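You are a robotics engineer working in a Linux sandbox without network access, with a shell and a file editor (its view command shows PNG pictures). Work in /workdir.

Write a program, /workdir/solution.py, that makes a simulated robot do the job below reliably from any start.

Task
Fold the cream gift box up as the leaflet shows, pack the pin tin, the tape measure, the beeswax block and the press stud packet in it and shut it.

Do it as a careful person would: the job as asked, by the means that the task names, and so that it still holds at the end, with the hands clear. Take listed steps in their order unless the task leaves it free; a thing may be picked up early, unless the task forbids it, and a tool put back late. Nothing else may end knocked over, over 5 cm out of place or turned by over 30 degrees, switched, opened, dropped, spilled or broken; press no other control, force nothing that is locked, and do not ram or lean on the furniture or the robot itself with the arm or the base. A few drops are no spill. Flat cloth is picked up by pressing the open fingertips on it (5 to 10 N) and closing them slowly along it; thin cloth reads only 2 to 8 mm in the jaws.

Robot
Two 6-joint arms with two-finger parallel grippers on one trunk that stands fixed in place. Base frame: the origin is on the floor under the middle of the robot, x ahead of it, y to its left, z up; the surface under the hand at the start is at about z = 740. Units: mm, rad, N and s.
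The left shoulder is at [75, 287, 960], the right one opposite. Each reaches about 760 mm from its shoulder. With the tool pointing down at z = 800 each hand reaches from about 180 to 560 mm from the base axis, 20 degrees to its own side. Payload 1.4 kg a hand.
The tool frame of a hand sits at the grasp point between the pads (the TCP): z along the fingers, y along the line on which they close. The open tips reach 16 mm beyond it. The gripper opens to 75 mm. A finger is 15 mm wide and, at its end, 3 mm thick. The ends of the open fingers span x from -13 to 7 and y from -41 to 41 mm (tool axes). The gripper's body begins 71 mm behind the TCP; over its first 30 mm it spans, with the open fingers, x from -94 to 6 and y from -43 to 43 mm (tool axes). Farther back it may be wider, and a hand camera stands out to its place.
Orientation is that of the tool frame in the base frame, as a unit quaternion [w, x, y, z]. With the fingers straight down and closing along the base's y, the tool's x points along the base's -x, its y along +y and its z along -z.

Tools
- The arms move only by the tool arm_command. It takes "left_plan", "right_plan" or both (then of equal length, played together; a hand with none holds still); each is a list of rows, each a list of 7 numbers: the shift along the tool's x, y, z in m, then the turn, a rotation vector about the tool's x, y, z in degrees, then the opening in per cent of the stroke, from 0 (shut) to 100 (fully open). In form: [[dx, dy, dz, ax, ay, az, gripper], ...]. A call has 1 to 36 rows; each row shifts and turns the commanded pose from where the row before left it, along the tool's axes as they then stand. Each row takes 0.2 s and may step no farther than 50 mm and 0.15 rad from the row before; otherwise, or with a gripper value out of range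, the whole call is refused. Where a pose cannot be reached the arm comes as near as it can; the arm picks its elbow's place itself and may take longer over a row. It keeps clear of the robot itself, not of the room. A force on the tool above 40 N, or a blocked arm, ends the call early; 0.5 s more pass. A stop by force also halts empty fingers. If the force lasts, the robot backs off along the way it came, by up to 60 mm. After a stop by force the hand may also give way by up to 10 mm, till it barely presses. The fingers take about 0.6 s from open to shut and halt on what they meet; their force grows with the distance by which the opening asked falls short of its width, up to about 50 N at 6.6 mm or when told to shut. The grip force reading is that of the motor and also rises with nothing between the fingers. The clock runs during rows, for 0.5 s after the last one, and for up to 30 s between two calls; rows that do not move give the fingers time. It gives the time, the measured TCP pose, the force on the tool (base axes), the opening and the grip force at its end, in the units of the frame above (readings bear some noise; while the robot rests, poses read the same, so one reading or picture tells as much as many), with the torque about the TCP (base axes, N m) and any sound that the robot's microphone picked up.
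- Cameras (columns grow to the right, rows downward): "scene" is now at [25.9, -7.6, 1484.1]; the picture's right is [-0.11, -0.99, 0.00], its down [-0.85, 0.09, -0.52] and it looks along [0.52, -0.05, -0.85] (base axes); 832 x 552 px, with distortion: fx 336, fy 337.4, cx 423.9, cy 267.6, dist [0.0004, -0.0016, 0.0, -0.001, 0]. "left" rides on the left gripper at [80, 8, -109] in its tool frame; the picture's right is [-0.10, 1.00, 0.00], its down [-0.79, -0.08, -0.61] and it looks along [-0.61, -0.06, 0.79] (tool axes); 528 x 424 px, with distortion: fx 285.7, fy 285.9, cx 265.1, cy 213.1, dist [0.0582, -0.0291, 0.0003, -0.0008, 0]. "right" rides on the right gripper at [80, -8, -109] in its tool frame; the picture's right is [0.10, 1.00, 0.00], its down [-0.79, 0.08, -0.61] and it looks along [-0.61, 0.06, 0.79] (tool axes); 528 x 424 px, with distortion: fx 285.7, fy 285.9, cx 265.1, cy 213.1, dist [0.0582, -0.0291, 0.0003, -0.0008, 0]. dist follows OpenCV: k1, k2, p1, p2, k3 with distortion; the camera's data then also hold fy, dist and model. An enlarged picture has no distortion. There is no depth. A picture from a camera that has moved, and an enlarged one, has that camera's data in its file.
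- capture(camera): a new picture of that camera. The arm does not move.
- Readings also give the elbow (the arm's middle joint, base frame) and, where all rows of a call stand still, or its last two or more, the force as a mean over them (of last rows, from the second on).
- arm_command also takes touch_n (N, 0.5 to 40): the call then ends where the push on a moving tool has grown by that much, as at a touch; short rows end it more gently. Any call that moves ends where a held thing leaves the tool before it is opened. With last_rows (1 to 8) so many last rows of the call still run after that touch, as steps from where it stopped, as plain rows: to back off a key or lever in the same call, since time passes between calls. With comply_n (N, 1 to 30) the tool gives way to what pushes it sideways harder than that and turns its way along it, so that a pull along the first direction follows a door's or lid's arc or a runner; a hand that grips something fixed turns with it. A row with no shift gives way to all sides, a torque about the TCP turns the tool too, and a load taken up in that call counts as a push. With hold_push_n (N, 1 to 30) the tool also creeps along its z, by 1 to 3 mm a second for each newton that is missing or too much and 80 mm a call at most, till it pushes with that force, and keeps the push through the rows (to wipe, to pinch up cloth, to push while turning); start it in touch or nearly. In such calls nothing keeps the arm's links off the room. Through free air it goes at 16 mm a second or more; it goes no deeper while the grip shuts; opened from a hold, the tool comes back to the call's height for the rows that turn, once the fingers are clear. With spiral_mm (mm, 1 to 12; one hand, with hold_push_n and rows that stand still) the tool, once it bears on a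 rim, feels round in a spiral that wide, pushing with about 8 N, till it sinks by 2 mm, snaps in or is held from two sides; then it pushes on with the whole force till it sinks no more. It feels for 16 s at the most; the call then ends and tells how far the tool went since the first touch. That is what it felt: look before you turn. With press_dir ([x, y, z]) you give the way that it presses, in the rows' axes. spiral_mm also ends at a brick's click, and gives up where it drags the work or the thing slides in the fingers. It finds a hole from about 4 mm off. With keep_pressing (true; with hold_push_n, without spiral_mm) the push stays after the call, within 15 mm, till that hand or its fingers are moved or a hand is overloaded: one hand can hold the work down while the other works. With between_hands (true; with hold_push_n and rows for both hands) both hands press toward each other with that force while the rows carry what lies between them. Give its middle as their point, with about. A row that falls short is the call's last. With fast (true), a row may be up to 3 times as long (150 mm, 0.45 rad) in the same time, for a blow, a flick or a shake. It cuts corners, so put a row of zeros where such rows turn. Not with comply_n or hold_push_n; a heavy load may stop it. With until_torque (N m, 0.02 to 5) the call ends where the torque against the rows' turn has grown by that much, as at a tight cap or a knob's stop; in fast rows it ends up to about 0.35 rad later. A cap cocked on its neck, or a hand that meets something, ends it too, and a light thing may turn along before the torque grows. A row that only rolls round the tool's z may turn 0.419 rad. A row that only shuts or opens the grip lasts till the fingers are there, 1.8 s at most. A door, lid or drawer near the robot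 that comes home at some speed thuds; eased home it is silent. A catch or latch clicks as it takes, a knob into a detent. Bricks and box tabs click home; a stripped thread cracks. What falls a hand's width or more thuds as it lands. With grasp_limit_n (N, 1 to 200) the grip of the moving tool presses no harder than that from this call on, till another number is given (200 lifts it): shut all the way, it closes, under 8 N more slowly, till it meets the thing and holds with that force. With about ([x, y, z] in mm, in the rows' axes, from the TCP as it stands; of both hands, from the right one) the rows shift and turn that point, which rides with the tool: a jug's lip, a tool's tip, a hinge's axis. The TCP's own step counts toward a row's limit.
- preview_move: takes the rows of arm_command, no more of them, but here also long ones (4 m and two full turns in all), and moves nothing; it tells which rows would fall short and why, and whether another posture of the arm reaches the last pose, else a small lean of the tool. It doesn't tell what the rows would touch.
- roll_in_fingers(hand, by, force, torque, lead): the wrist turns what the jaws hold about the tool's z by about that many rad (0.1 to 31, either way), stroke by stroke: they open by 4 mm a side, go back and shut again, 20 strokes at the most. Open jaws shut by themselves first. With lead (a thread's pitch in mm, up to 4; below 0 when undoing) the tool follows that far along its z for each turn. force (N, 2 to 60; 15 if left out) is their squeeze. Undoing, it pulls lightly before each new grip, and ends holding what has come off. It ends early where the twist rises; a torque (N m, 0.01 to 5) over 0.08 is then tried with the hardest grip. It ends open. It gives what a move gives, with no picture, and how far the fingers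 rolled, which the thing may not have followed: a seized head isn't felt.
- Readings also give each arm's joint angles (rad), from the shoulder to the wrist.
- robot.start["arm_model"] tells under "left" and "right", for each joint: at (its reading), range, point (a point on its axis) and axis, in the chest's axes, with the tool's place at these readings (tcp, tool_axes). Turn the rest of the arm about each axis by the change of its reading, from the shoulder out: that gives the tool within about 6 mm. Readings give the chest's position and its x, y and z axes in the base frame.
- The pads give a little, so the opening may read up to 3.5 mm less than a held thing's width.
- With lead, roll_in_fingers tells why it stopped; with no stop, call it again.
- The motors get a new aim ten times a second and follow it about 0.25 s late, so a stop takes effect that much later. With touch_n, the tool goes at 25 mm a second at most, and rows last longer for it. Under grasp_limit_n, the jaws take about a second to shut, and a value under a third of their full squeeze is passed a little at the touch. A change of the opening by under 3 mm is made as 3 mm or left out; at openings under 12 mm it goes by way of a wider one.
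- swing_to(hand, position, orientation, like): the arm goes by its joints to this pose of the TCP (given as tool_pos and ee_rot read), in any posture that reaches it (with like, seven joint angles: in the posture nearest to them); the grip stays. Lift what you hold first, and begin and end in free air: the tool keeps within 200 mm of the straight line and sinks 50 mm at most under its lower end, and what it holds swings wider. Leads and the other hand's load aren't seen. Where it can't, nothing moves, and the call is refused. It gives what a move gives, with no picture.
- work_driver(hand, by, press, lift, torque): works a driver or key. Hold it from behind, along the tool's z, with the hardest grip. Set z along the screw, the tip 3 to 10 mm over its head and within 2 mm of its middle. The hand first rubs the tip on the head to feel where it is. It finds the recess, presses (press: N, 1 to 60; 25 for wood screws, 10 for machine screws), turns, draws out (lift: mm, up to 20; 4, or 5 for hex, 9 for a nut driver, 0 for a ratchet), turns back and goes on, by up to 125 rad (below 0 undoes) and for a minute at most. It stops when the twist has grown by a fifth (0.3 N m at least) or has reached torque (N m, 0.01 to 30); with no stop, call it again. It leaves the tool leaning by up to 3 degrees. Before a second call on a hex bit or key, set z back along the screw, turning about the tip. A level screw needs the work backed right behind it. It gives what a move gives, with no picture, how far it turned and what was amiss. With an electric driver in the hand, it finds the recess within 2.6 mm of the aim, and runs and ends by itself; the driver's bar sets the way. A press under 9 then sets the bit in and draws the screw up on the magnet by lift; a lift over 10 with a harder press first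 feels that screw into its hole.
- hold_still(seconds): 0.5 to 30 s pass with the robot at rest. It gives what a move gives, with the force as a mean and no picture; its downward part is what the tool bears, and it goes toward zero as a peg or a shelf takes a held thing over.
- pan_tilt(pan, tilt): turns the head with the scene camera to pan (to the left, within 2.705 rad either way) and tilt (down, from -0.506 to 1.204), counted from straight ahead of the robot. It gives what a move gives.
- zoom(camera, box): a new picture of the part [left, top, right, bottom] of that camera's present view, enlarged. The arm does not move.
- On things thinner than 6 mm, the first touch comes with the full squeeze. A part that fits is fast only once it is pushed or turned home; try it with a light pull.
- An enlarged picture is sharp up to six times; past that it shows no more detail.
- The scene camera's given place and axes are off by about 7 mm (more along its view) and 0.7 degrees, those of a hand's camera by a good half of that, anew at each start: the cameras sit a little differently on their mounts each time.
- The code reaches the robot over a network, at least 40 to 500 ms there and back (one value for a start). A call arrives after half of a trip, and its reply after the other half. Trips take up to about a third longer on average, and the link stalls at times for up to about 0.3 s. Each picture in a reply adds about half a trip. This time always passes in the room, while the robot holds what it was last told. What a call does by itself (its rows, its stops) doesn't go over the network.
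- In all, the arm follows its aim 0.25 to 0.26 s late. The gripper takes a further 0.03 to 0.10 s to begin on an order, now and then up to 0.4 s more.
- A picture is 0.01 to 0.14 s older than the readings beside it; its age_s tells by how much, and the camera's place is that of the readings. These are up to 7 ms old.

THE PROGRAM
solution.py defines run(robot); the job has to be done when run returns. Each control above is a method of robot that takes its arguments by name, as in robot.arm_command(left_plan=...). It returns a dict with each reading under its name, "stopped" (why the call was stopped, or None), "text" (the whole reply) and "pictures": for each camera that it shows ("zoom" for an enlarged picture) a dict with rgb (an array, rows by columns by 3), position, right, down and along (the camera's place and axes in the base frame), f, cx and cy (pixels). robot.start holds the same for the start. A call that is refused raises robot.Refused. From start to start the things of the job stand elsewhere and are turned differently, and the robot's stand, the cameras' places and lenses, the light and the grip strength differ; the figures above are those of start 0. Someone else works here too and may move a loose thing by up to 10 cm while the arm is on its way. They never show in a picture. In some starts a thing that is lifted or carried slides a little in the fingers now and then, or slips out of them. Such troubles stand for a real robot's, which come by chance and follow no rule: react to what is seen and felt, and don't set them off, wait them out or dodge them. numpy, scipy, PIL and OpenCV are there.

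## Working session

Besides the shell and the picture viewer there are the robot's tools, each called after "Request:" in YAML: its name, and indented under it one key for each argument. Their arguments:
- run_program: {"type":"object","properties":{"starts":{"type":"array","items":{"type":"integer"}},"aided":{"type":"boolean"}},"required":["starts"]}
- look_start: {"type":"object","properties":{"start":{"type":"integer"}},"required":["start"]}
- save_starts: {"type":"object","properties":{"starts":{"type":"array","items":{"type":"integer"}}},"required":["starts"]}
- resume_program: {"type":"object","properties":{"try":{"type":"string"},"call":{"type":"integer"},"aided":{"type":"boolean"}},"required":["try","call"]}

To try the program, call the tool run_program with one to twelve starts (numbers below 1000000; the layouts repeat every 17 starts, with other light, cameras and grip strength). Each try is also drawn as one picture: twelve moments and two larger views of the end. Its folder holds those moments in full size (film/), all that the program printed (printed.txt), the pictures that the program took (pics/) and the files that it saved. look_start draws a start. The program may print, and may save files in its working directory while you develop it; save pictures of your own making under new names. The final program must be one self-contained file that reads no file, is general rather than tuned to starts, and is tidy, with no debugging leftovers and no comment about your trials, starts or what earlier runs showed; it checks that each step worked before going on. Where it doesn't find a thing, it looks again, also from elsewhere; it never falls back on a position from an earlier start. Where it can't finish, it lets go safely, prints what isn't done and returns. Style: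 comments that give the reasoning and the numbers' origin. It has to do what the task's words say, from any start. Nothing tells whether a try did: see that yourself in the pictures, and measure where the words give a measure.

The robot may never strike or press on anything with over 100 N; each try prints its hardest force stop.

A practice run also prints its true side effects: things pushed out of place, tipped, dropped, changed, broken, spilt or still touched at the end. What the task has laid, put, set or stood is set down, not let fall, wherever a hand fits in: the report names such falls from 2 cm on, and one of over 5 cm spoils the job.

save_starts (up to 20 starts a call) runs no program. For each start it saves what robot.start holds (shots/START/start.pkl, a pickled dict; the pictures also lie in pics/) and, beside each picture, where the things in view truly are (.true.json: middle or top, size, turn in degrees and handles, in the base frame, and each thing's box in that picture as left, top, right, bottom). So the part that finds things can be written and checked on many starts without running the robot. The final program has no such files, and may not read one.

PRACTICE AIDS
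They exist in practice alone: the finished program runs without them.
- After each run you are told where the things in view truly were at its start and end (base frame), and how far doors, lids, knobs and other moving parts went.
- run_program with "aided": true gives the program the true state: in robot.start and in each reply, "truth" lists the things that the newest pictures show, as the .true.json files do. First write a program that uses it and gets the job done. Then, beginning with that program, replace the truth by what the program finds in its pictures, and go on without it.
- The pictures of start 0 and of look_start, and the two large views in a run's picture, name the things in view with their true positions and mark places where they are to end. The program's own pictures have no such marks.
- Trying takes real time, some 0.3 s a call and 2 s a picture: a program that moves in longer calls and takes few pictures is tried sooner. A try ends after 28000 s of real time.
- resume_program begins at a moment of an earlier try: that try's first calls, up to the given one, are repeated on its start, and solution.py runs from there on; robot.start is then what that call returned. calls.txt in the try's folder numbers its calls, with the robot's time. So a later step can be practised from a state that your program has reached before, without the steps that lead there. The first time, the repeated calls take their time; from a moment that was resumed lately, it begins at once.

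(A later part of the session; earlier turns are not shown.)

```bash
cd /workdir; cat dev/p4_items.py dev/p6_run.py
```

```text
# ---------------------------------------------------------------- the things to pack

Grasp = namedtuple("Grasp", "cost yaw lean width length")
GRIP_HEIGHT = 6.0       # of the tips over the table
GRIP_FORCE = 9          # many times the things' weight, yet gentle on wax and a light packet
# The fingers' slanted side rises at 42 degrees; leant by half of that they need the least room in the box.
BOX_LEANS = (21, 28)
# Two rows of two, clear of the walls that the wings and the flap slide down.
BOX_SPOTS = {"press stud packet": (39, -31), "pin tin": (39, 33), "beeswax block": (-39, -33),
             "tape measure": (-39, 30)}


class Packer(Workplace):
    """Finds the things and carries them with the left hand, on whose side they lie."""

    def __init__(self, robot):
        super().__init__(robot)
        self.items, self.holding = {}, None

    def see_items(self):
        """Find all things from the head; the hand's camera looks for what is hidden from there."""
        self.park("left")
        view = self.zoom(np.array([[x, y, TABLE_Z] for x in (230, 690) for y in (-200, 440)]), 5)
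        found = {name: self.est.find_item(view, item, (450, 120), (250, 330), 2) for name, item in ITEMS.items()}
        for x, y in ((440, 250), (440, -20), (600, 140)):
            if all(found.values()):
                break
            p = np.array([x, y, TABLE_Z + 230])
            self.go("left", Way(p, tool(self.arms["left"].radial(p)[0], 15 + (x - 440) / 6), 75, NO_PUSH), rest=2)
            hand_view = self.picture("left")
            found = {name: found[name] or self.est.find_item(hand_view, item, (450, 120), (280, 380), 2)
                     for name, item in ITEMS.items()}
        self.items = {name: sighting for name, sighting in found.items() if sighting}
        if len(self.items) < len(ITEMS):
            raise Trouble("not to be seen: " + ", ".join(name for name in ITEMS if name not in self.items))
        return view

    def grasp(self, name, leans):
        """The best way to take a thing by its sides with the fingers clear of its neighbours, or None."""
        arm, item, (xy, yaw, _) = self.arms["left"], ITEMS[name], self.items[name]
        radial, choices = arm.radial(xy)[0], []
        sides = [(a, 0) for a in range(0, 360, 15)] if item.round else [(yaw + 90 * k, k % 2) for k in range(4)]
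        for facing, crosswise in sides:
            off = (facing - radial + 180) % 360 - 180
            length, width = item.size[::-1] if crosswise else item.size
            fingers = np.array([xy + along * cs(facing) + across * (width / 2 + 13) * cs(facing + 90)
                                for along in (-16, 0, 16) for across in (-1, 1)])
            room = min(outside(ITEMS[other], seen.yaw, *(fingers - seen.xy).T).min()
                       for other, seen in self.items.items() if other != name)
            for rank, lean in enumerate(leans):
                if abs(off) < 100 and room > 0 and all(
                        arm.can(Way(np.r_[xy, TABLE_Z + z], tool(facing, lean))) for z in (GRIP_HEIGHT, 85)):
                    cost = 3 * max(0, 12 - room) + abs(off) / 10 + 3 * rank + width / 5
                    choices.append(Grasp(cost, radial + off, lean, width, length))
                    break
        return min(choices, default=None)

    def pick(self, name, leans):
        """Take a thing and lift it over its neighbours; gives the grasp, or None if it has to be sought anew."""
        arm = self.arms["left"]
        for _ in range(3):
            grasp, before = self.grasp(name, leans), self.items[name]
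            if grasp is None:
                return None
            R, opening = tool(grasp.yaw, grasp.lean), min(75, grasp.width + 20)
            self.go("left", Way(np.r_[before.xy, TABLE_Z + 85], R, 75, NO_PUSH), speed=35, settle=True)
            # Look from close by: it may have been moved while the arm was on its way.
            seen = self.est.find_item(self.picture("left"), ITEMS[name], before.xy, (120, 120), 1)
            if seen is None:
                return None
            self.items[name] = seen
            turned = (seen.yaw - before.yaw + 90) % 180 - 90
            if np.linalg.norm(seen.xy - before.xy) < 12 and abs(turned) < 20:
                break
        else:
            return None
        R, p = tool(grasp.yaw + turned, grasp.lean), np.r_[seen.xy, TABLE_Z + GRIP_HEIGHT]
        self.go("left", Way(p + 26 * Z, R, opening), speed=15, settle=True)
        self.go("left", Way(p), speed=6, rest=2)
        if arm.pose()[0][2] < p[2] + 7:     # else a finger has come down on it
            self.shut("left", GRIP_FORCE)
            if abs(arm.width - grasp.width) < 9:
                self.holding = arm.width
                self.go("left", Way(p + 28 * Z), speed=8)
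                if self.still_held():
                    return grasp
        self.go("left", Way(None, grip=opening), rest=3, squeeze=200)
        self.go("left", Way(p + 80 * Z), speed=15)
        return None

    def still_held(self):
        if self.holding and self.arms["left"].width < self.holding - 8:
            self.holding = None
        return bool(self.holding)

    def put(self, xy, R, floor, via=()):
        """Carry the held thing through the given points and set it down; the jaws open only a little."""
        arm, p = self.arms["left"], np.r_[xy, TABLE_Z + GRIP_HEIGHT + floor]
        for point in via or [p + 28 * Z]:
            self.go("left", Way(point, R), speed=22)
            if not self.still_held():
                break
        else:
            self.rig.settle("left")
            self.go("left", Way(p + 14 * Z), speed=10, settle=True)
            # The soft arm is sent 3 mm too deep, so that the thing surely stands before it is let go.
            self.go("left", Way(p - 3 * Z), speed=4, rest=2)
            self.rig.let_go("left", min(75, arm.width + 10) if self.still_held() else arm.grip)
        self.holding = None
        self.go("left", Way(np.r_[arm.way.p[:2], TABLE_Z + 110]), speed=15, squeeze=200)

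    def clear_table(self):
        """Set aside the things that lie where the box is slid and folded, or where they are awkward to take."""
        xs, ys = np.arange(180.0, 720, 4), np.arange(-240.0, 480, 4)
        grid = np.stack(np.meshgrid(xs, ys, indexing="ij"), -1)
        arm, moved = self.arms["left"], set()
        for _ in range(10):
            view = self.see_items()
            # The blank's sweep with a margin; at the goal also the room for the hand that scoops up the panels.
            needed = np.zeros(grid.shape[:2], bool)
            for place, ahead in [(place, 205) for place in np.linspace(self.place, self.goal, 8)] + [(self.goal, 238)]:
                u, v = np.moveaxis((grid - place[:2]) @ turn(Z * place[2])[:2, :2], -1, 0)
                needed |= ((np.abs(u) < 112) & (v < ahead) | (np.abs(u) < 168) & (v < ahead - 45)) & (v > -350)
            beside = 4 * cv2.distanceTransform(np.uint8(~needed), cv2.DIST_L2, 5)
            cell = {name: tuple(np.clip(np.int32((seen.xy - grid[0, 0]) / 4), 0, np.array(needed.shape) - 1))
                    for name, seen in self.items.items()}
            in_the_way = [name for name in ITEMS if beside[cell[name]] < max(ITEMS[name].size) / 2
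                          or name not in moved and self.grasp(name, BOX_LEANS) is None]
            if not in_the_way:
                return
            leans = BOX_LEANS + (10, 0, 36, 45)
            name = min(in_the_way, key=lambda name: (self.grasp(name, leans) or (1e3,))[0])
            table = self.est.from_above(view, view.table, xs, ys, TABLE_Z) > 0.5
            for seen in self.items.values():
                table |= np.linalg.norm(grid - seen.xy, axis=-1) < 48
            table = cv2.morphologyEx(np.uint8(table), cv2.MORPH_CLOSE, np.ones((5, 5)))
            on_table = 4 * cv2.distanceTransform(np.pad(table, 1), cv2.DIST_L2, 5)[1:-1, 1:-1]
            apart = np.min([np.linalg.norm(grid - seen.xy, axis=-1)
                            for other, seen in self.items.items() if other != name], 0)
            reach = np.linalg.norm(grid - arm.points[0][:2], axis=-1)
            cost = (np.linalg.norm(grid - self.items[name].xy, axis=-1) / 20 + np.maximum(0, np.abs(reach - 390) - 100)
                    + sum(np.maximum(0, wanted - room) + 20 * np.maximum(0, least - room) for room, wanted, least
                          in ((beside, 44, 38), (on_table, 60, 36), (apart, 95, 76))))
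            xy = grid[np.unravel_index(cost.argmin(), cost.shape)]
            grasp = self.pick(name, leans)
            if grasp:
                ways = (Way(np.r_[xy, TABLE_Z + 20], tool(arm.radial(xy)[0] + off, grasp.lean))
                        for off in (0, -30, 30, -60, 60))
                way = next(filter(arm.can, ways), arm.way)
                self.put(way.p[:2], way.R, 0.0)
                moved.add(name)
        raise Trouble("the things could not be moved out of the box's way")

    def in_box(self, name):
        """Where a thing lies in the box's frame if it is within the walls, else None."""
        spot = (self.items[name].xy - self.place[:2]) @ self.axes[:2, :2]
        return spot if np.all(np.abs(spot) < (96, 79)) else None

    def extent(self, name):
        """Half of a thing's size along u and v."""
        item, (c, s) = ITEMS[name], np.abs(cs(self.items[name].yaw - np.degrees(self.place[2])))
        return np.array(item.size) / 2 if item.round else np.array([[c, s], [s, c]]) @ item.size / 2

    def packed(self, name):
        spot = self.in_box(name)
        return spot is not None and np.all(np.abs(spot) + self.extent(name) < (88, 70))

    def pack(self):
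        for _ in range(12):
            self.park("left")
            self.look()
            self.see_items()
            left = [name for name in ITEMS if not self.packed(name)]
            if not left:
                return
            choices = [(self.grasp(name, leans), leans, name) for name in left
                       for leans in (BOX_LEANS, (10, 36, 0, 45))]
            choices = [(leans != BOX_LEANS, grasp.cost > 35, name, leans) for grasp, leans, name in choices if grasp]
            if not choices:
                break
            name, leans = min(choices, key=lambda choice: choice[:2])[2:]
            grasp = self.pick(name, leans)
            if grasp is None:
                continue
            # The jaws close along u. Take the thing's own spot, or the nearest one that the others leave free.
            half = np.array([grasp.width / 2 + 9, grasp.length / 2])
            spots = np.mgrid[-40:41, -63 + half[1]:63 - half[1]].reshape(2, -1).T
            cost = np.linalg.norm(spots - BOX_SPOTS[name], axis=1)
            for other in ITEMS:
                if other != name and self.in_box(other) is not None:
                    gap = (np.abs(spots - self.in_box(other)) - half - self.extent(other)).max(1)
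                    cost += 20 * np.maximum(0, 5 - gap)
            u, v = spots[cost.argmin()]
            R = tool(-90, grasp.lean)
            path = [(u, 125, 34), (u, 125, 76), (u, v, 76)]
            if self.in_box(name) is not None:
                path = [(*self.in_box(name), 76), (u, v, 76)]
            self.put(self.at((u, v, 0), R).p[:2], self.axes @ R, CARD, [self.at(p, R).p for p in path])
        raise Trouble("not packed: " + ", ".join(left))




# ---------------------------------------------------------------- the job

class Job(Packer, TrayFolder, LidFolder):

    def steps(self):
        """What is to be done, in the leaflet's order, with the packing before the lid is shut."""
        return [
            ("find the flat box", self.find_blank),
            ("calibrate the arms", self.calibrate),
            ("choose the place of work", self.choose_place),
            ("clear the place of work", self.clear_table),
            ("slide the box there", self.slide_blank),
            ("calibrate the arms there", self.calibrate),
            *[(f"fold up the {wall} side wall", partial(self.side_wall, wall)) for wall in ("near", "far")],
            *[(f"fold in the {wall} {end} ear", partial(self.ear, f"{wall} {end} ear"))
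              for end in ("back", "front") for wall in ("near", "far")],
            ("fold up the front wall", self.start_front_wall),
            ("roll the inner wall over and lock its tabs", self.inner_wall),
            ("fold up the back wall with the lid", self.raise_lid),
            *[(f"fold in the lid's {panel}", partial(self.lid_panel, panel)) for panel in BENDS],
            ("let go of the tray", self.leave_tray),
            ("pack the four things", self.pack),
            ("shut the lid", self.shut_lid),
        ]

    def stand_back(self):
        """Set down what is carried, take all load off the box, and draw both hands out of it."""
        if self.still_held():
            way = self.arms["left"].way
            self.put(way.p[:2], way.R, 0.0, [way.p])
        self.holder, self.has_tray = None, False
        for side, arm in self.arms.items():
            self.rig.let_go(side, min(75, arm.width + 16))
        for side, arm in self.arms.items():
            if arm.way.p[2] < TABLE_Z + 110:
                ways = backed(arm.way, 40), backed(arm.way, 20, 20), backed(arm.way, 0, 40)
                self.go(side, next(filter(arm.can, ways), arm.way), speed=10)
            self.park(side)


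def run(robot):
    job = Job(robot)
    steps = job.steps()
    for index, (name, step) in enumerate(steps):
        for _ in range(3):
            try:
                step()
                break
            except (Trouble, robot.Refused) as trouble:
                print(f"Trying to {name}: {trouble}")
            try:
                job.stand_back()
            except (Trouble, robot.Refused) as trouble:
                print(f"Standing back: {trouble}")
        else:
            print("Not done: " + "; ".join(name for name, _ in steps[index:]))
            return
    print("The box is folded, packed and shut.")
```

```bash
cd /workdir; sed -n 1,290p dev/p5_fold.py
```

```text
# ---------------------------------------------------------------- folding the tray

WALL_HANDS = {"near": "right", "far": "left"}
FRONT_WALL = 77.2       # v of the middle of the double front wall


def rest_angle(peak):
    """Where a crease comes to rest after being bent to `peak` degrees: it springs back by about half."""
    return 0.55 * (peak - 7.5)


def crease_torque(degrees):
    """N mm per mm of crease that it takes to hold a crease which has been bent before."""
    return 0.008 * degrees + 0.14


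class TrayFolder(Workplace):
    """Steps 2 to 5 of the leaflet. One hand pins the base down while the other folds."""

    def __init__(self, robot):
        super().__init__(robot)
        self.holder = None

    def hold(self, side, spot, R):
        """Pin the base to the table with shut fingertips, the wrist leant out of the other arm's way."""
        if self.holder == (side, spot):
            return
        self.release()
        for hand in SIDES:
            self.park(hand)
        self.look()
        if np.linalg.norm((self.place - self.goal)[:2]) > 30 or abs(self.place[2] - self.goal[2]) > 0.17:
            self.slide_blank()
        self.go(side, self.at((*spot, 110), R, 0))
        self.look()
        self.go(side, self.at((*spot, 110), R), self.at((*spot, 12), R), speed=15, settle=True)
        self.go(side, self.at((*spot, 3), R), speed=3)
        # 14 N outweigh the few newtons that a fold takes; the soft wrist gives out at about 18.
        self.go(side, self.at((*spot, 3), R, push=-14 * Z), speed=3)
        self.holder = side, spot
        self.look()

    def release(self):
        if self.holder:
            side, self.holder = self.holder[0], None
            p = self.arms[side].pose()[0]
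            self.go(side, Way(p + 2 * Z, push=NO_PUSH), Way(p + 110 * Z), speed=20)
            self.park(side)

    def scoop(self, side, u, edge, rolls=(0, 0)):
        """Get a fingertip under an edge of the blank that lies flat on the table.

        The pad is pressed against the cut edge and raised, and friction takes the edge along. The first stroke
        leaves it a millimetre up; in the second the finger lies down under it. `rolls` tilt the hand sideways,
        upright and lying down, where the reach or the robot's stand asks for that.
        """
        arm, s = self.arms[side], 1 if side == "right" else -1
        pad, table = np.array([6.0 * (rolls[0] > 0), -30.0 * s, 16.0]), 0.0

        def way(beyond, z, lean=7):
            R = tool(0, lean, 90 * s) @ rot(Y, -np.interp(lean, [7, 30], rolls))
            return self.at((u, edge + s * beyond, table + z), R, 60, point=pad)

        self.go(side, way(-14, 80))
        # The soft arm is sent so far beyond the edge that it presses with 2.7 N, and its sag is made up for.
        give = arm.give(self.axes @ Y) @ self.axes
        beyond, sag = 4 + 2.7 * give[1], 0.5 * s * give[2] / give[1]
        for last in (False, True):
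            self.go(side, way(-9, 10), way(-8, 5), speed=8, settle=True)
            self.go(side, way(-6, -7), speed=2)
            # That felt for the table, which is not there where the blank overhangs it.
            table = np.clip(self.where(side, pad)[2], -4.5, table + 1)
            self.go(side, way(0, -3), way(10, -2), way(beyond, (beyond - 10) * sag - 1), speed=3)
            self.go(side, way(beyond, 2.5 + beyond * sag), speed=1.2, rest=0)
            if not last:
                self.go(side, way(0, 3), way(-8, 5), speed=3, rest=0)
        for far, z, lean in ((beyond, 4, 15), (beyond, 7, 30), (beyond, 9, 45), (beyond + 7, 10, 50), (32, 12, 50)):
            self.go(side, way(far, z + min(beyond, 15) * sag, lean), speed=1.5, spin=0.08, rest=0)

    def lift_wall(self, wall):
        """Start a side wall's crease by one of its ears, which is much easier to scoop up than the wall."""
        side = WALL_HANDS[wall]
        arm, s = self.arms[side], 1 if side == "right" else -1
        ear = "near back ear" if wall == "near" else "far front ear"
        raised, opened = self.frame(ear, {ear: 48}), self.angle(wall)     # so steep that the hand clears the table

        def way(slant, grip, above=0.0):
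            return self.astride(raised, (-129 * s, -105 * s), 90 * s - slant, s, grip, above)

        def lifted(degrees):
            return carried(held, raised, self.frame(ear, {ear: 48, wall: degrees}))

        self.scoop(side, *((-126, -136.3, (0, -7)) if wall == "near" else (122, 136.3, (10, 10))))
        slant = next((slant for slant in range(6, -25, -3) if arm.can(way(slant, 16))), 0)
        self.go(side, *[way(slant, grip, grip / 2 - 1) for grip in (55, 40, 28, 16)], speed=5)
        self.go(side, way(slant, 16), speed=5)
        if self.shut(side):
            held = Way(*arm.pose(), 0, NO_PUSH)
            peak = next((a for a in range(52, 20, -2) if arm.can(lifted(a + 2))), 20)
            self.go(side, *map(lifted, np.linspace(opened, peak, 8)[1:]), speed=8, spin=0.1)
            self.go(side, *map(lifted, np.linspace(peak, rest_angle(peak - 2), 4)[1:]), speed=8, spin=0.1)
            self.expect(wall, rest_angle(peak - 2), 8)
            self.expect(ear, 25, 8)
        self.go(side, Way(None, grip=24), rest=2)
        self.go(side, backed(arm.way, 45), backed(arm.way, 45, 50), speed=15)

    def push_wall(self, wall, peak):
        """Push a started side wall far over the base with one pad, and keep it there while the crease sets."""
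        side, s = WALL_HANDS[wall], 1 if wall == "far" else -1
        arm, pad = self.arms[side], np.array([7.0, 22.0, 16.0])

        def way(out, z, push=(0, 0)):
            # The right hand leans toward the robot, away from the left one, as soon as the stand leaves room.
            R = tool(-90, 38) if wall == "far" else tool(90, 30, np.interp(out, [20, 60], [70, 90]))
            return self.at((s * (96 + out), 25 * s, z), R, 44, (s * push[0], 0, push[1]), pad)

        angle = goal = self.angle(wall)
        out, z = 55 * cs(angle) + [11, -16]
        self.go(side, way(out, 85))
        self.go(side, way(out, max(5, z)), speed=15, settle=True)
        force, bias, done = 0.5, np.zeros(2), []
        for _ in range(24):
            # Up to the upright the pad rubs under the wall's edge; from there it bears 42 mm up the wall.
            before, goal = goal, min(angle + 13, peak)
            wanted = (np.array([55 * cs(goal)[0] + 1, np.clip(55 * cs(angle)[1] - 10, 5, 43)]) if goal < 90
                      else 42 * cs(goal) + [1, CARD])
            normal = cs(max(goal, 80) + 90)
            force += 0.03 * (goal - before)
            done.append((goal, way(*wanted + bias, force * normal)))
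            self.go(side, done[-1][1], speed=8)
            # How far the pad has got tells the wall's angle, and how far it lags tells the force that is missing.
            now = self.where(side, pad)[[0, 2]] * [s, 1] - [96, 0]
            angle = max(angle, np.degrees(np.arccos(min(1, (now[0] - 1) / 55))) if now[0] > 1
                        else bearing(now - [1, CARD]))
            lag, direction = wanted - now, self.axes @ [s * normal[0], 0, normal[1]]
            force = np.clip(force + 0.6 * (lag @ normal) / (direction @ arm.give(direction)), 0, 9)
            bias = np.clip(bias + 0.5 * (lag - normal * (lag @ normal)), -8, 8)
            if angle > peak - 2:
                break
        self.rig.wait(20)       # gains about 10 degrees
        back = [step._replace(p=step.p + 3 * Z) for goal, step in done[::-1] if goal > peak / 2]
        self.go(side, *back, way(55 * cs(peak / 2)[0] + 20, 48), way(30, 85), speed=10)
        self.expect(wall, rest_angle(angle) + 10, 8)
        for end in ("front", "back"):
            self.expect(f"{wall} {end} ear", -30, 8)    # the table has levered them outward

    def side_wall(self, wall):
        if wall == "near":
            self.hold("left", (30, 45), tool(-20, 33, -65))
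        else:
            self.hold("right", (-30, -45), tool(0, 28, 55))
        peak = 156
        for _ in range(8):
            if self.angle(wall) < 12:
                self.lift_wall(wall)
            else:
                self.push_wall(wall, peak)
                peak = min(peak + 6, 170)
            self.park(WALL_HANDS[wall])
            self.look()
            # A wall that leans out would not stop the front wall.
            if self.angle(wall) > 87:
                return
        raise Trouble(f"the {wall} side wall does not stay up")

    def fold_ear(self, side, ear, peak, wait):
        """Sweep an ear in with the pads, then pinch it toward its wall so that it springs back to square."""
        wall, end, _ = ear.split()
        arm, su, sv = self.arms[side], 1 if wall == "far" else -1, 1 if end == "front" else -1

        def way(spot, z, grip, finger, R, push=(0, 0)):
            """A pad (finger 1: the outer one) at a spot given outward from the corner, along v and inward along u."""
            return self.at((su * (96 + z * cs(self.angle(wall))[0] - spot[1]), sv * (77.3 + spot[0]), z), R, grip,
                           (-su * push[1], sv * push[0], 0), np.array([-6, finger * su * sv * grip / 2, 16]))

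        def force(degrees, radius):
            return 62 * crease_torque(degrees) / radius * cs(degrees + 90)

        def low(spot, z, push=(0, 0)):
            # Tilted so that the pad's end touches first, but not toward the robot's stand while that is near.
            tilt = 6 if wall == "far" else np.interp(spot[1], [-40, -10], [0, -9])
            return way(spot, z, 70, 1, rot(Y, tilt) @ tool(-90 * sv, 38), push)

        def swept(degrees):
            # Past the corner the outer finger closes onto the wall's outside and takes the ear's pull.
            return way(38 * cs(degrees), 30, 62 if degrees < 105 else 38 * cs(degrees)[1] - 1, -1, R,
                       force(degrees, 38) * [1, degrees < 90])

        if self.angle(ear) < 40:
            # Pushed near its foot the ear folds; pushed at its top it would tip the wall.
            spot = 30, min(-14, 59 * cs(self.angle(ear))[1] - 12)
            self.go(side, low(spot, 75))
            self.go(side, low(spot, 15), speed=15, settle=True)
            for stroke in ((-15, 0, 15, 30), (45, 60), (75, 90)):
                self.go(side, *[low(42 * cs(a), 15, force(a, 44)) for a in stroke], speed=6)
            self.go(side, *[low(42 * cs(a), 15) for a in (70, 50, 35)], low((40, 24), 75), speed=12)
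        R = tool(-90 * sv, 33 if ear == "far front ear" else 30)
        self.expect(wall, 90, 1.5)
        self.go(side, way((50, 28), 75, 62, -1, R))
        self.go(side, way((50, 28), 30, 62, -1, R), speed=15, settle=True)
        for stroke in ((60, 75, 90, 104), (110,), (122, 135)):
            self.go(side, *map(swept, stroke), speed=6, rest=2)
        grips = np.linspace(arm.way.grip, 2 * CARD + 38 * np.tan(np.radians(180 - peak)), 4)[1:]
        self.go(side, *[way((-38, grip), 30, grip, -1, R, (-0.6, 0)) for grip in grips], speed=5, rest=3)
        if wait:
            self.rig.wait(wait)
        self.go(side, *[backed(swept(a), 0) for a in (135, 122, 110)], speed=8)
        self.go(side, *[backed(swept(a), 0) for a in (95, 70)], way((16, 36), 85, 62, -1, R), speed=10)
        self.expect(ear, 88, 15)

    def ear(self, ear):
        side = "left" if "front" in ear else "right"
        if side == "right":
            self.hold("left", (0, 60), tool(-20, 33, -65))
        else:
            self.hold("right", (-15, -45), tool(10, 28, 70))
        for peak, wait in ((159, 0), (163, 10), (166, 20)):
            self.fold_ear(side, ear, peak, wait)
            self.park(side)
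            self.look()
            if self.angle(ear) > 78:
                return
        raise Trouble(f"the {ear} does not stay in")

    def front_way(self, v, z, lean, grip, finger, push=(0, 0), u=0):
        """A pad of the left hand (finger 1: the outer one) at the front wall, the jaws closing along v."""
        return self.at((u, v, z), tool(0, lean, -90), grip, (0, *push), np.array([0, finger * grip / 2, 16]))

    def inner_face(self, front, top, along):
        """The v and z of a spot on the inner wall's underside, and the way to push it; `top` is its two creases."""
        R, t = self.frame("inner", {"front": front, "rim": top / 2, "inner": top / 2})
        return ((R @ [0, 139.4 + along, -CARD / 2] + t - self.origin) @ self.axes)[1:], (R[:, 2] @ self.axes)[1:]

    def start_front_wall(self):
        """Raise the front wall once, so that it stays half up and leaves room for the fingers behind it."""
        self.hold("right", (-15, -45), tool(10, 28, 70))
        for _ in range(6):
            self.scoop("left", 0, 192.5)
            faces = {a: self.inner_face(a, a / 10, 25) for a in (15, 25, 35, 45, 55, 65, 72, 80)}
            self.go("left", *[self.front_way(*spot, 50, 60, 1, normal * (0.0225 * a + 0.2))
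                              for a, (spot, normal) in faces.items()], speed=8)
            self.go("left", *[self.front_way(*faces[a][0], 50, 60, 1) for a in (72, 55, 35)],
                    self.front_way(200, 40, 50, 60, 1), self.front_way(200, 110, 45, 60, 1), speed=15)
            self.expect("front", 30, 14)
            self.park("left")
            self.look()
            if self.angle("front") > 22:
                return
        raise Trouble("the front wall does not come up")

    def roll_inner_wall(self):
        """Push the front wall against the side walls, and roll the inner wall over the ears down to the floor."""
        arm, way = self.arms["left"], self.front_way
        self.go("left", way(200, 110, 45, 8, -1))
        self.go("left", way(200, 42, 45, 8, -1), way(185, 42, 45, 8, -1), speed=15, settle=True)
        faces = {a: self.inner_face(a, (a - 35) / 5.3, 30) for a in (35, 45, 57, 69, 80, 88)}
        self.go("left", *[way(*spot + [3, 0], 45, 8, -1, normal * (0.019 * a + 0.17))
                          for a, (spot, normal) in faces.items()], speed=6, rest=2)
        force, angle, goal = 2.0, 10, 10
        for _ in range(26):
            before, goal = goal, min(angle + 14, 135)
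            force += 0.02 * (goal - before)
            (v, z), normal = self.inner_face(90, goal, 34)
            lean = np.interp(goal, [10, 90, 135], [45, 15, 0])
            # The outer finger stays just outside the front wall, and the push always keeps that wall up.
            grip = np.clip((81 - v) / cs(lean)[0], 6, 60) if goal >= 85 else np.interp(goal, [10, 50], [8, 50])
            push = min(force * normal[0], -1.5), force * normal[1]
            self.go("left", way(v + 3 * (goal < 80), z, lean, grip, -1, push), speed=6)
            now = self.where("left", np.array([0, -arm.width / 2, 16]))[1:]
            angle = max(angle, bearing((now[1] - 57.5, 77.8 - now[0])) + 2)
            direction = self.axes @ np.r_[0, normal]
            force = np.clip(force + 0.6 * ((v, z) - now) @ normal / (direction @ arm.give(direction)), 0, 14)
            if angle > 122:
                break
        else:
            raise Trouble("the inner wall does not roll over")
        for z, force in ((28, 7), (18, 8), (10, 8), (5, 8), (5, 12)):
            self.go("left", way(80, z, 0, 25, 1, (-1.5, -force)), speed=5, rest=2)
            if self.where("left")[2] < 8:
                break
        for grip in (20, 16, 12, 8, 4, 0):
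            self.go("left", way(80, 5, 0, grip, 1, (-1.5, -2)), speed=5, rest=2)

    def lock_tabs(self):
        """Pinch the double wall so lightly that the inner layer can slide, and draw it down into the slots."""
        arm, way, clicks = self.arms["left"], self.front_way, self.rig.clicks
        for u, squeeze in ((0, 7), (0, 12), (-35, 7), (35, 7)):
            self.rig.let_go("left", 14)
            self.go("left", way(85, 14, 0, 14, 1, u=u), speed=8, rest=2)
```

```bash
cd /workdir; sed -n 290,545p dev/p5_fold.py
```

```text
            self.go("left", way(85, 14, 0, 14, 1, u=u), speed=8, rest=2)
            self.go("left", way(FRONT_WALL, 14, 0, 0, 0, u=u), speed=8, rest=10, squeeze=squeeze)
            if not 4 < arm.width < 9:       # two layers of card and the ears between them
                break
            for force in (5, 10, 15):
                self.go("left", way(FRONT_WALL, 12, 0, 0, 0, (0, -force), u), speed=4, rest=3)
            if self.rig.clicks >= 2:
                break
        self.rig.let_go("left", 24)
        self.go("left", way(88, 10, 0, 24, 1, u=u), way(88, 90, 0, 24, 1, u=u), speed=15)

    def inner_wall(self):
        self.hold("right", (-15, -45), tool(10, 28, 70))
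        self.roll_inner_wall()
        self.lock_tabs()
        for crease in ("front", "rim", "inner"):
            self.expect(crease, 90, 1.5)
        for ear in ("near front ear", "far front ear"):
            self.expect(ear, 90)
        if self.rig.clicks < 2:
            raise Trouble("the tabs have not clicked into their slots")
        self.release()
        self.park("left")
        self.look()


# ---------------------------------------------------------------- the lid

# For each panel of the lid: where the jaws take it and the fingers' heading, on the flat blank; how far it is
# bent, and for how long; the back wall's angle and the tray's y and turn from the beginning to the end of that.
# Tray and back wall move along so that the right wrist stays within its range and off its own shoulder.
# The flap is bent only a little: its spring against the front wall is what keeps the lid shut.
TRAY_X = 365.0
Bend = namedtuple("Bend", "spot pointing peak wait least back start end")
BENDS = {
    "near wing": Bend((-128, -254), 68, 160, 15, 83, 24, (-50, 16), (-50, -6)),
    "far wing": Bend((127, -255), 86, 160, 15, 83, 58, (-10, -32), (-10, -32)),
    "flap": Bend((0, -312), 62, 110, 0, 45, 32, (-70, -8), (-70, -8)),
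}


class LidFolder(Workplace):
    """Steps 6 to 8 of the leaflet. The left hand holds and turns the tray by its front wall."""

    def __init__(self, robot):
        super().__init__(robot)
        self.has_tray = False

    def take_tray(self):
        if not self.has_tray:
            R = tool(0, 0, -90)
            self.go("left", self.at((0, FRONT_WALL, 100), R, 36))
            self.look()
            self.go("left", self.at((0, FRONT_WALL, 100), R), self.at((0, FRONT_WALL, 18), R), speed=15, settle=True)
            self.has_tray = self.shut("left", 25)
            if not self.has_tray:
                raise Trouble("the front wall is not between the fingers")
            self.look()

    def leave_tray(self):
        if self.has_tray:
            self.has_tray = False
            self.rig.let_go("left", 24)
            self.go("left", backed(self.arms["left"].way, 70), speed=15)
            self.park("left")

    def tray_way(self, place=None, tilt=0.0):
        """The left hand's way point for another place or tilt of the tray."""
        way = carried(self.arms["left"].way, self.frame("base"), self.frame("base", {"base": tilt}, place))
        return way._replace(push=NO_PUSH)

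    def move_tray(self, y, degrees):
        self.take_tray()
        goal = place_of(TRAY_X, y, degrees)
        for _ in range(3):
            if np.linalg.norm((self.place - goal)[:2]) < 8 and abs(self.place[2] - goal[2]) < 0.06:
                return
            self.go("left", *map(self.tray_way, np.linspace(self.place, goal, 5)), speed=8, spin=0.06, rest=2,
                    settle=True)
            self.est.forget(PLACE, [4, 4, 0.03], goal)
            self.look()
        raise Trouble("the tray does not follow the hand")

    def raise_lid(self):
        """Tip the tray so that the right hand gets under the flap, and raise back wall and lid by it."""
        pad = np.array([0.0, -37.0, 16.0])

        def under(v, z):
            return self.at((0, v, z), tool(0, 50, 90), 74, point=pad)

        def lifted(back, lid, force=0.0):
            R, t = self.frame("flap", {"back": back, "lid": lid, "flap": lid / 6})
            return self.at((R @ [0, -305, -1] + t - self.origin) @ self.axes, tool(0, 50, 90) @ rot(Y, -min(back, 20)),
                           74, force * R[:, 2] @ self.axes, pad)

        self.move_tray(-110, -12)
        for _ in range(3):
            self.go("right", under(-353, 90))
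            self.go("right", under(-346, 6), speed=15, settle=True)
            level = self.tray_way()
            self.go("left", self.tray_way(tilt=8), speed=4, spin=0.04, rest=2)
            self.go("right", under(-301, 8), speed=8)
            self.go("left", level, level._replace(push=-12 * Z), speed=4, spin=0.04)
            self.go("right", *[lifted(a, min(0.7 * a, 11), 0.8) for a in (6, 12, *range(20, 90, 10))],
                    lifted(90, 15, 0.8), speed=12)
            self.rig.wait(5)
            self.go("right", *[lifted(a, (a - 40) / 4.5) for a in (80, 70, 60, 50, 42)], speed=15)
            self.go("right", backed(self.arms["right"].way, 70), speed=15)
            self.go("left", level, speed=4)
            self.expect("back", 30, 14)
            self.expect("lid", 6, 3)
            self.park("right")
            self.look()
            if self.angle("back") > 25:
                return
        raise Trouble("the back wall does not come up")

    def eased(self, way):
        """A way point of the right hand, rolled about the jaws' axis as little as brings it into reach."""
        ways = (way._replace(R=way.R @ rot(Y, degrees)) for degrees in (0, 10, -10, 20, -20, 30, -30))
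        return next(filter(self.arms["right"].can, ways), way)

    def bend(self, panel, more):
        """Take a wing or the flap between the jaws and swing it about its crease."""
        arm, plan = self.arms["right"], BENDS[panel]
        peak, swing = plan.peak + more, np.subtract(plan.end, plan.start)

        def share(degrees):
            return np.clip((degrees - 30) / 100, 0, 1)

        def place(degrees):
            return here + place_of(0, *swing) * (share(degrees) - share(first))

        def way(degrees, place, grip=None):
            angles = {panel: degrees, "back": np.interp(degrees, [90, peak], [back, plan.back])}
            return self.astride(self.frame(panel, angles, place), plan.spot, plan.pointing, 1, grip)

        self.move_tray(*plan.start + swing * share(self.angle(panel)))
        here, first, back = self.place, self.angle(panel), self.angle("back")
        self.go("right", self.eased(backed(way(first, here, 44), 50)), speed=20)
        self.go("right", way(first, here), speed=12, settle=True)
        if self.shut("right"):
            # Steps this small are one row each for both hands, which keeps them in time.
            stroke, rest = np.linspace(first, peak, 34)[1:], rest_angle(peak) + (5 if plan.wait else 2)
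            self.rig.move(speed=20, spin=0.13, right=[way(a, place(a)) for a in stroke],
                          left=[self.tray_way(place(a)) for a in stroke])
            self.est.x[PLACE] = place(peak)
            if plan.wait:
                self.rig.wait(plan.wait)
            self.go("right", *[way(a, place(peak)) for a in np.linspace(peak, rest, 8)[1:]], speed=10, spin=0.1)
            self.expect(panel, rest, 8)
        self.go("right", Way(None, grip=24), rest=2)
        self.go("right", self.eased(backed(arm.way, 50)), speed=15)

    def lid_panel(self, panel):
        for more in (0, 4, 8):
            self.bend(panel, more)
            self.expect("back", self.angle("back"), 4)
            self.park("right")
            self.look()
            if self.angle(panel) > BENDS[panel].least:
                return
        raise Trouble(f"the lid's {panel} does not stay folded")

    def behind_lid(self, degrees, along=80, force=0.0):
        """The right hand's shut tips on the lid's outside; `degrees` runs from 0, flat open, to 180, shut."""
        back = min(90, degrees - np.interp(degrees, [20, 60, 104], [4, 8, 14]))
        normal = cs(90 - degrees)
        spot = [-79.6, CARD / 2] + 55 * cs(180 - back) + along * cs(180 - degrees) - 2 * normal
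        return self.at((0, *spot), tool(0, 50, 90), 0, (0, *force * normal))

    def lid_corner(self, rise, flap, force=0.7, thrust=0.0, up=0.0, wider=0.0):
        """The left hand astride the corner of lid and flap: one pad 23 mm up the lid, one 33 mm down the flap."""
        corner = [-79.6, 56.5] + 151.4 * cs(rise)
        a = corner - 23 * cs(rise) + cs(rise + 90)
        b = corner + 33 * cs(rise - flap) + cs(rise - flap + 90)
        return self.at((0, *(a + b) / 2 + [0, up]), tool(0, -bearing(b - a), -90), np.linalg.norm(b - a) + wider,
                       (0, *force * cs(rise - 90) - thrust * cs(rise)))

    def swing_lid(self):
        """Bring the lid over till its wings are inside the side walls; the left hand keeps the tray from sliding."""
        def before_wall(v, z):
            return self.at((0, v, z), tool(0, 45, -90), 0)

        self.go("left", before_wall(105, 110))
        self.look()
        self.go("left", before_wall(105, 80), before_wall(92, 48), speed=15, settle=True)
        self.go("left", before_wall(82, 48), speed=3)
        opened = self.angle("back") + self.angle("lid")
        if opened < 70:
            beneath = [backed(self.behind_lid(opened, along), 0, up) for along, up in ((175, 55), (175, -25), (135, -20))]
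            self.go("right", *beneath[:2], speed=20, settle=True)
            self.go("right", beneath[2], speed=8)
        else:
            self.go("right", self.behind_lid(opened - 25), speed=20, settle=True)
        angles = np.arange(min(opened, 138), 138.1, (138.1 - min(opened, 132)) / 15)
        self.go("right", *[self.behind_lid(a, np.interp(a, [30, 95], [135, 80]), np.interp(a, [30, 110], [0.5, 2]))
                           for a in angles], speed=9)
        self.go("left", before_wall(110, 60), before_wall(125, 170), speed=20)

    def tuck_flap(self):
        """Pinch the flap under the lid, lower it behind the front wall, and hand the lid over to the right hand."""
        def behind_wall(v, z, force=0.0):
            return self.at((0, v, z), tool(0, 50, 90), 0, force * Y)

        corner = self.lid_corner
        above = corner(28, 62, 0, up=75)
        self.go("left", above._replace(p=above.p + 20 * self.axes[:, 1], R=self.axes @ tool(0, 25, -90)), speed=20)
        self.go("left", corner(28, 66, 0, up=45, wider=4), speed=10, settle=True)
        self.go("left", corner(28, 66, 0.5, wider=2), speed=5, rest=2)
        # The pads would slide off the corner unless they are thrust onto it; the right hand takes that thrust.
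        self.go("right", backed(self.arms["right"].way, 20), behind_wall(-100, 95), behind_wall(-92, 44), speed=12,
                settle=True)
        self.go("right", behind_wall(-82, 44, 0.3), speed=3)
        for rise, flap, thrust in ((28, 76, 1.5), (28, 86, 2.5), (28, 97, 3), (28, 108, 3),
                                   (22, 108, 2.5), (17, 108, 2.5), (13, 108, 2.5), (13, 108, 0)):
            self.rig.move(left=[corner(rise, flap, thrust=thrust)], right=[behind_wall(-82, 44, thrust)],
                          speed=4.5, rest=2)
        self.go("right", behind_wall(-95, 50), behind_wall(-95, 90), self.behind_lid(150), self.behind_lid(158),
                speed=12)
        self.go("right", self.behind_lid(165, force=1), speed=5, rest=2)
        loose = corner(13, 108, 0, wider=6)
        self.go("left", loose, backed(loose, 50), speed=8, rest=2)

    def press_lid(self):
        def over_wall(z, force=0.0):
            return self.at((0, 60, z), tool(0, 30, -90), 0, -force * Z)

        for degrees in (173, 179):
            self.go("right", self.behind_lid(degrees, force=2.5), speed=4, rest=2)
        self.go("left", over_wall(90))
        self.go("left", over_wall(66), speed=10, settle=True)
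        for force in (3, 7):
            self.go("left", over_wall(57, force), speed=5, rest=2)
        way = self.arms["right"].way
        self.go("right", backed(way, 0, 10), backed(way, 90), speed=12)
        self.go("left", over_wall(60), over_wall(150), speed=8)

    def shut_lid(self):
        for _ in range(3):
            self.swing_lid()
            self.tuck_flap()
            self.press_lid()
            for side in SIDES:
                self.park(side)
            self.rig.wait(5)        # a lid that does not hold has risen by then
            self.expect("back", 88, 2)
            self.expect("lid", 80, 14)
            self.expect("flap", 88, 2)
            self.look()
            if self.angle("back") + self.angle("lid") > 173.5:
                return
        raise Trouble("the lid does not stay shut")
```

```bash
cd /workdir; cat dev/mk.py dev/wrap.py dev/lg.sh dev/ed.py dev/lab.py
```

```text
#!/usr/bin/env python3
"""mk.py | mk.py final | mk.py RUN (list states) | mk.py RUN CALL [code] ; env LAST=step to stop before"""
import sys,pickle,glob,base64,ast,os
os.chdir('/workdir'); a=sys.argv[1:]
src=''.join(open(f).read() for f in sorted(glob.glob('dev/p[1-6]_*.py')))
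if a[:1]!=['final']:
    blob=None
    if a:
        d=glob.glob(f'runs/{a[0]}_*')[0]; S=pickle.load(open(d+'/states.pkl','rb'))
        if len(a)==1: print(d,*[f'{k}:{v[0][:22]}' for k,v in S.items()],sep=' | '); sys.exit()
        blob=base64.b64encode(S[int(a[1])][1]).decode(); print(d,a[1],S[int(a[1])][0])
    src+=f"\nBLOB={blob!r}\nCODE={(a[2] if len(a)>2 else None)!r}\nLAST={os.environ.get('LAST')}\n"+open('dev/wrap.py').read()
ast.parse(src); open('solution.py','w').write(src); print('built',len(src.split('\n')),'lines')


# ================================================================ dev wrapper
import base64, pickle, sys, time, traceback
np.set_printoptions(precision=1, suppress=True, linewidth=250)
TN={'back wall':'back','front wall':'front','right side':'near','left side':'far','wall top':'rim','inner wall':'inner','right back ear':'near back ear','right front ear':'near front ear','left back ear':'far back ear','left front ear':'far front ear','right lid wing':'near wing','left lid wing':'far wing','lid':'lid','lid flap':'flap'}
SHORT={k:(''.join(w[0] for w in k.split()) if ' ' in k else k) for k in CREASES}
LOGF=open('log.txt','w'); STATES={}; LOOKS=[]; G={}
def log(*a): print(*a,file=LOGF,flush=True)
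_print=print
def print(*a,**k):
    _print(*a,**k)
    if 'file' not in k: log('PRINT',*a)
class Spy:
    def __init__(s,r,n): s.r,s.n,s.t,s.ang,s.place,s.things,s.pending=r,n,0,{},None,{},None; s.take(r.start)
    def take(s,r):
        s.t=r.get('t') or s.t; ch={}
        for t in r.get('truth',[]):
            if t['name']=='cream gift box': s.place=np.array([*t['centre'][:2],t['yaw']%360-180,t['tilt']])
            elif 'now' in t:
                k=TN[t['name'][15:]]
                if abs(t['now']-s.ang.get(k,0))>0.7: ch[k]=s.ang[k]=t['now']
            elif t['name'] in ITEMS: s.things[t['name']]=t
        return ch
    def flush(s):
        if s.pending is None: return
        (k,kw,r,who,ch),s.pending=s.pending,None; job=G.get('job'); o=''
        for h in SIDES:
            if h+'_plan' in kw:
                a=job.arms[h]; A=job.axes; o+=f"{h[0].upper()}{job.where(h).round().astype(int)} e{(a.pose()[0]-a.way.p)@A} f{a.way.push@A if a.way.push.any() else ''} w{a.width:.1f} "
        txt=[l[:150] for l in r.get('text','').split('\n') if l.strip() and not l.startswith(('t:','left_','right_','chest','head','truth','picture','left joints','right joints'))] if k in('arm_command','hold_still') else []
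        log(s.n,f'{s.t:.0f}',who,k if k!='arm_command' else '',o,*[f'{SHORT[c]}={v:.0f}' for c,v in ch.items()],*txt)
    def __getattr__(s,k):
        f=getattr(s.r,k)
        if k in('Refused','start'): return f
        def g(**kw):
            s.flush(); fr=sys._getframe(1)
            while fr.f_code.co_name in('move','go','settle','wait','picture','zoom','shut','let_go','<listcomp>','<dictcomp>'): fr=fr.f_back
            r=f(**kw); s.n+=1; s.pending=(k,kw,r,fr.f_code.co_name,s.take(r)); return r
        return g
def enc(o):
    if isinstance(o,(Way,Sighting)): return ('@'+type(o).__name__,tuple(o))
    if isinstance(o,View): return ('@View',dict({k:v for k,v in o.__dict__.items() if k in('camera','f','centre','dist','p','R')},rgb=np.zeros((*o.rgb.shape[:2],0))))
    if isinstance(o,Arm): return ('@Arm',enc(o.__dict__))
    if isinstance(o,dict): return {k:enc(v) for k,v in o.items()}
    return o
def dec(o):
    if isinstance(o,dict): return {k:dec(v) for k,v in o.items()}
    if isinstance(o,tuple) and o and isinstance(o[0],str) and o[0].startswith('@'):
        c=globals()[o[0][1:]]
        if c in(Way,Sighting): return c(*o[1])
        n=c.__new__(c); n.__dict__.update(dec(o[1])); return n
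    return o
def snap(job): return pickle.dumps((enc({k:v for k,v in job.__dict__.items() if k not in('robot','rig','est')}),job.est.x,job.est.P,job.rig.clicks,G.get('step',0),job.robot.n,job.robot.ang))
def restore(job,robot,blob):
    d,x,P,clicks,G['first'],n,ang=pickle.loads(blob); job.__dict__.update(dec(d)); job.robot=robot; robot.n=n; robot.ang=dict(ang,**robot.ang)
    job.rig=Rig.__new__(Rig); job.rig.robot,job.rig.arms,job.rig.clicks=robot,job.arms,clicks; job.est=Estimate(job.rig); job.est.x,job.est.P=x,P
_Job=Job
class Job(_Job):
    def __init__(s,robot):
        G['job']=s
        if BLOB: restore(s,robot,base64.b64decode(BLOB))
        else: _Job.__init__(s,robot)
    def steps(s):
        def wrap(i,name,f):
            def g():
                G['step']=i; s.robot.flush(); log(f'== STEP {i} {name} (call {s.robot.n}, cpu {time.process_time():.0f})'); STATES[s.robot.n]=(name,snap(s))
                try: f()
                except Exception: s.robot.flush(); log(traceback.format_exc(limit=-4)); raise
            return name,g
        out=[wrap(i,*x) for i,x in enumerate(_Job.steps(s))][G.get('first',0):LAST]
        if CODE: out[0]=wrap(G.get('first',0),'custom',lambda:exec(CODE,globals(),{'job':s}))
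        return out
    def look(s):
        sp=s.robot; spread=np.sqrt(np.diag(s.est.P))[FOLDS]; before=s.est.x[FOLDS].copy()
        try: _Job.look(s)
        finally:
            sp.flush(); o=f'   LOOK {s.place*[1,1,57.3]}'
            if sp.place is not None: o+=f' d{s.place*[1,1,57.3]-sp.place[:3]}'+(f' tilt{sp.place[3]}' if sp.place[3] else '')
            log(o,*[f'{SHORT[k]}:{np.degrees(b):.0f}>{s.angle(k):.0f}/{sp.ang.get(k,0):.0f}' for k,d,b in zip(CREASES,spread,before) if d>.04 or abs(s.angle(k)-sp.ang.get(k,s.angle(k)))>5])
    def see_items(s):
        try: return _Job.see_items(s)
        finally:
            s.robot.flush(); T=s.robot.things
            log('   ITEMS',*[f"{k.split()[0]}{v.xy}{v.yaw:.0f} s{v.score:.2f}"+(f" d{v.xy-T[k]['centre'][:2]}" if k in T else '') for k,v in s.items.items()])
def marked(name):
    f=getattr(_Job,name)
    def g(s,*a,**k):
        s.robot.flush(); log(f'-- {name}',*[x for x in a if isinstance(x,(str,int))],f'(call {s.robot.n})'); STATES.setdefault(s.robot.n,(name,snap(s))); return f(s,*a,**k)
    setattr(Job,name,g)
for _n in 'lift_wall push_wall fold_ear roll_inner_wall lock_tabs bend swing_lid tuck_flap press_lid pick put stand_back'.split(): marked(_n)
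def spied(name):
    f=getattr(Estimate,name)
    def g(s,view,*a,**k):
        job=G['job']; sp=job.robot; rec=dict(fn=name,n=sp.n,state=snap(job),place=sp.place,things=dict(sp.things),camera=view.camera,args=[tuple(x) if isinstance(x,tuple) else x for x in a],kw=k)
        r=f(s,view,*a,**k); who=sys._getframe(1).f_code.co_name
        if who!='see_box': LOOKS.append(rec)
        if who in('calibrate','pick','find_blank'):
            sp.flush(); log('   ',name,r if name!='find_item' or r is None else f"{r.xy} {r.yaw} s{r.score:.2f}",*([(s.x[OFFSET[view.camera]]*1000).round(),s.x[PLACE]*[1,1,57.3]] if name=='see_outline' else []))
        return r
    setattr(Estimate,name,g)
for _n in('see_box','see_outline','find_item'): spied(_n)
_note=Rig.note
def note(s,r): _note(s,r); s.robot.flush(); return r
Rig.note=note
_run=run
def run(robot):
    sp=Spy(robot,0)
    try: _run(sp)
    finally:
        sp.flush(); pickle.dump(STATES,open('states.pkl','wb')); pickle.dump(LOOKS,open('looks.pkl','wb')); _print(f'calls {sp.n} t {sp.t:.0f} cpu {time.process_time():.0f}')
#!/bin/bash
# lg.sh RUN [from to] : brief log (steps, looks, texts) or the calls from..to
f=$(ls /workdir/runs/$1*/log.txt)
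if [ -z "$2" ]; then grep -E "^(==|--|PRINT|   LOOK|   ITEMS|    find_item)|heard|reach|meet|blocked|force|Error" $f | grep -vE "^   LOOK [^:]*$" | cut -c1-${W:-170}
else awk -v a=$2 -v b=$3 '$1+0>0{n=$1+0} n>=a&&n<=b' $f | grep -vE "^[0-9]+ [0-9]+ [a-z_]+ (zoom|capture) *$" | sed 's/ f w/ w/g; s/\[ */[/g; s/  */ /g' | cut -c1-${W:-170}; fi
def sub(p,*pairs):
    import glob
    p=glob.glob(f'/workdir/dev/{p}*.py')[0]; s=open(p).read()
    for a,b in zip(pairs[::2],pairs[1::2]):
        assert s.count(a)==1,(a,s.count(a)); s=s.replace(a,b)
    open(p,'w').write(s)
def between(p,a,b,new):
    import glob
    p=glob.glob(f'/workdir/dev/{p}*.py')[0]; s=open(p).read(); assert s.count(a)==1,(a,s.count(a)); i=s.index(a); k=s.index(b,i) if b else len(s)
    open(p,'w').write(s[:i]+new+s[k:])
# offline helpers: exec this.  load(run,call) -> job restored from states.pkl / looks.pkl
import pickle,glob,json,sys,os,io
src=''.join(open(f).read() for f in sorted(glob.glob('/workdir/dev/p[1-6]_*.py'))); exec(compile(src,'sol','exec'))
exec(open('/workdir/dev/coll.py').read())
_w=open('/workdir/dev/wrap.py').read(); G={}
exec(_w[_w.index('def enc('):_w.index('_Job=Job')]); exec(_w[_w.index('TN={'):_w.index('LOGF=')])
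np.set_printoptions(precision=1,suppress=True,linewidth=220)
class Dummy: n=0; ang={}
def rundir(run): return glob.glob(f'/workdir/runs/{run}*')[0]
def thaw(blob): j=Job.__new__(Job); restore(j,Dummy(),blob); return j
def load(run,call): return thaw(pickle.load(open(rundir(run)+'/states.pkl','rb'))[call][1])
def looks(run): return pickle.load(open(rundir(run)+'/looks.pkl','rb'))
def view_of(run,rec,job):
    from PIL import Image
    fs=sorted(glob.glob(rundir(run)+'/pics/*.png')); 
    f=[f for f in fs if int(os.path.basename(f).split('_')[0])==rec['n']][0]; d=json.load(open(f[:-4]+'.json')); d['rgb']=np.array(Image.open(f).convert('RGB')); return View(d,rec['camera'],job.tables[rec['camera']])
def gaps(job,frames=None,**ways):
    qs={h:job.arms[h].ik(w.p,w.R,job.arms[h].aim+job.arms[h].offset) for h,w in ways.items()}
    if any(q is None for q in qs.values()): return 'unreachable'
    return ' '.join(f'{k}={d:.0f}({n})' for k,(d,n) in clear(job.arms,{h:q-job.arms[h].offset for h,q in qs.items()},{h:w.grip for h,w in ways.items()},frames).items() if d<70)
```

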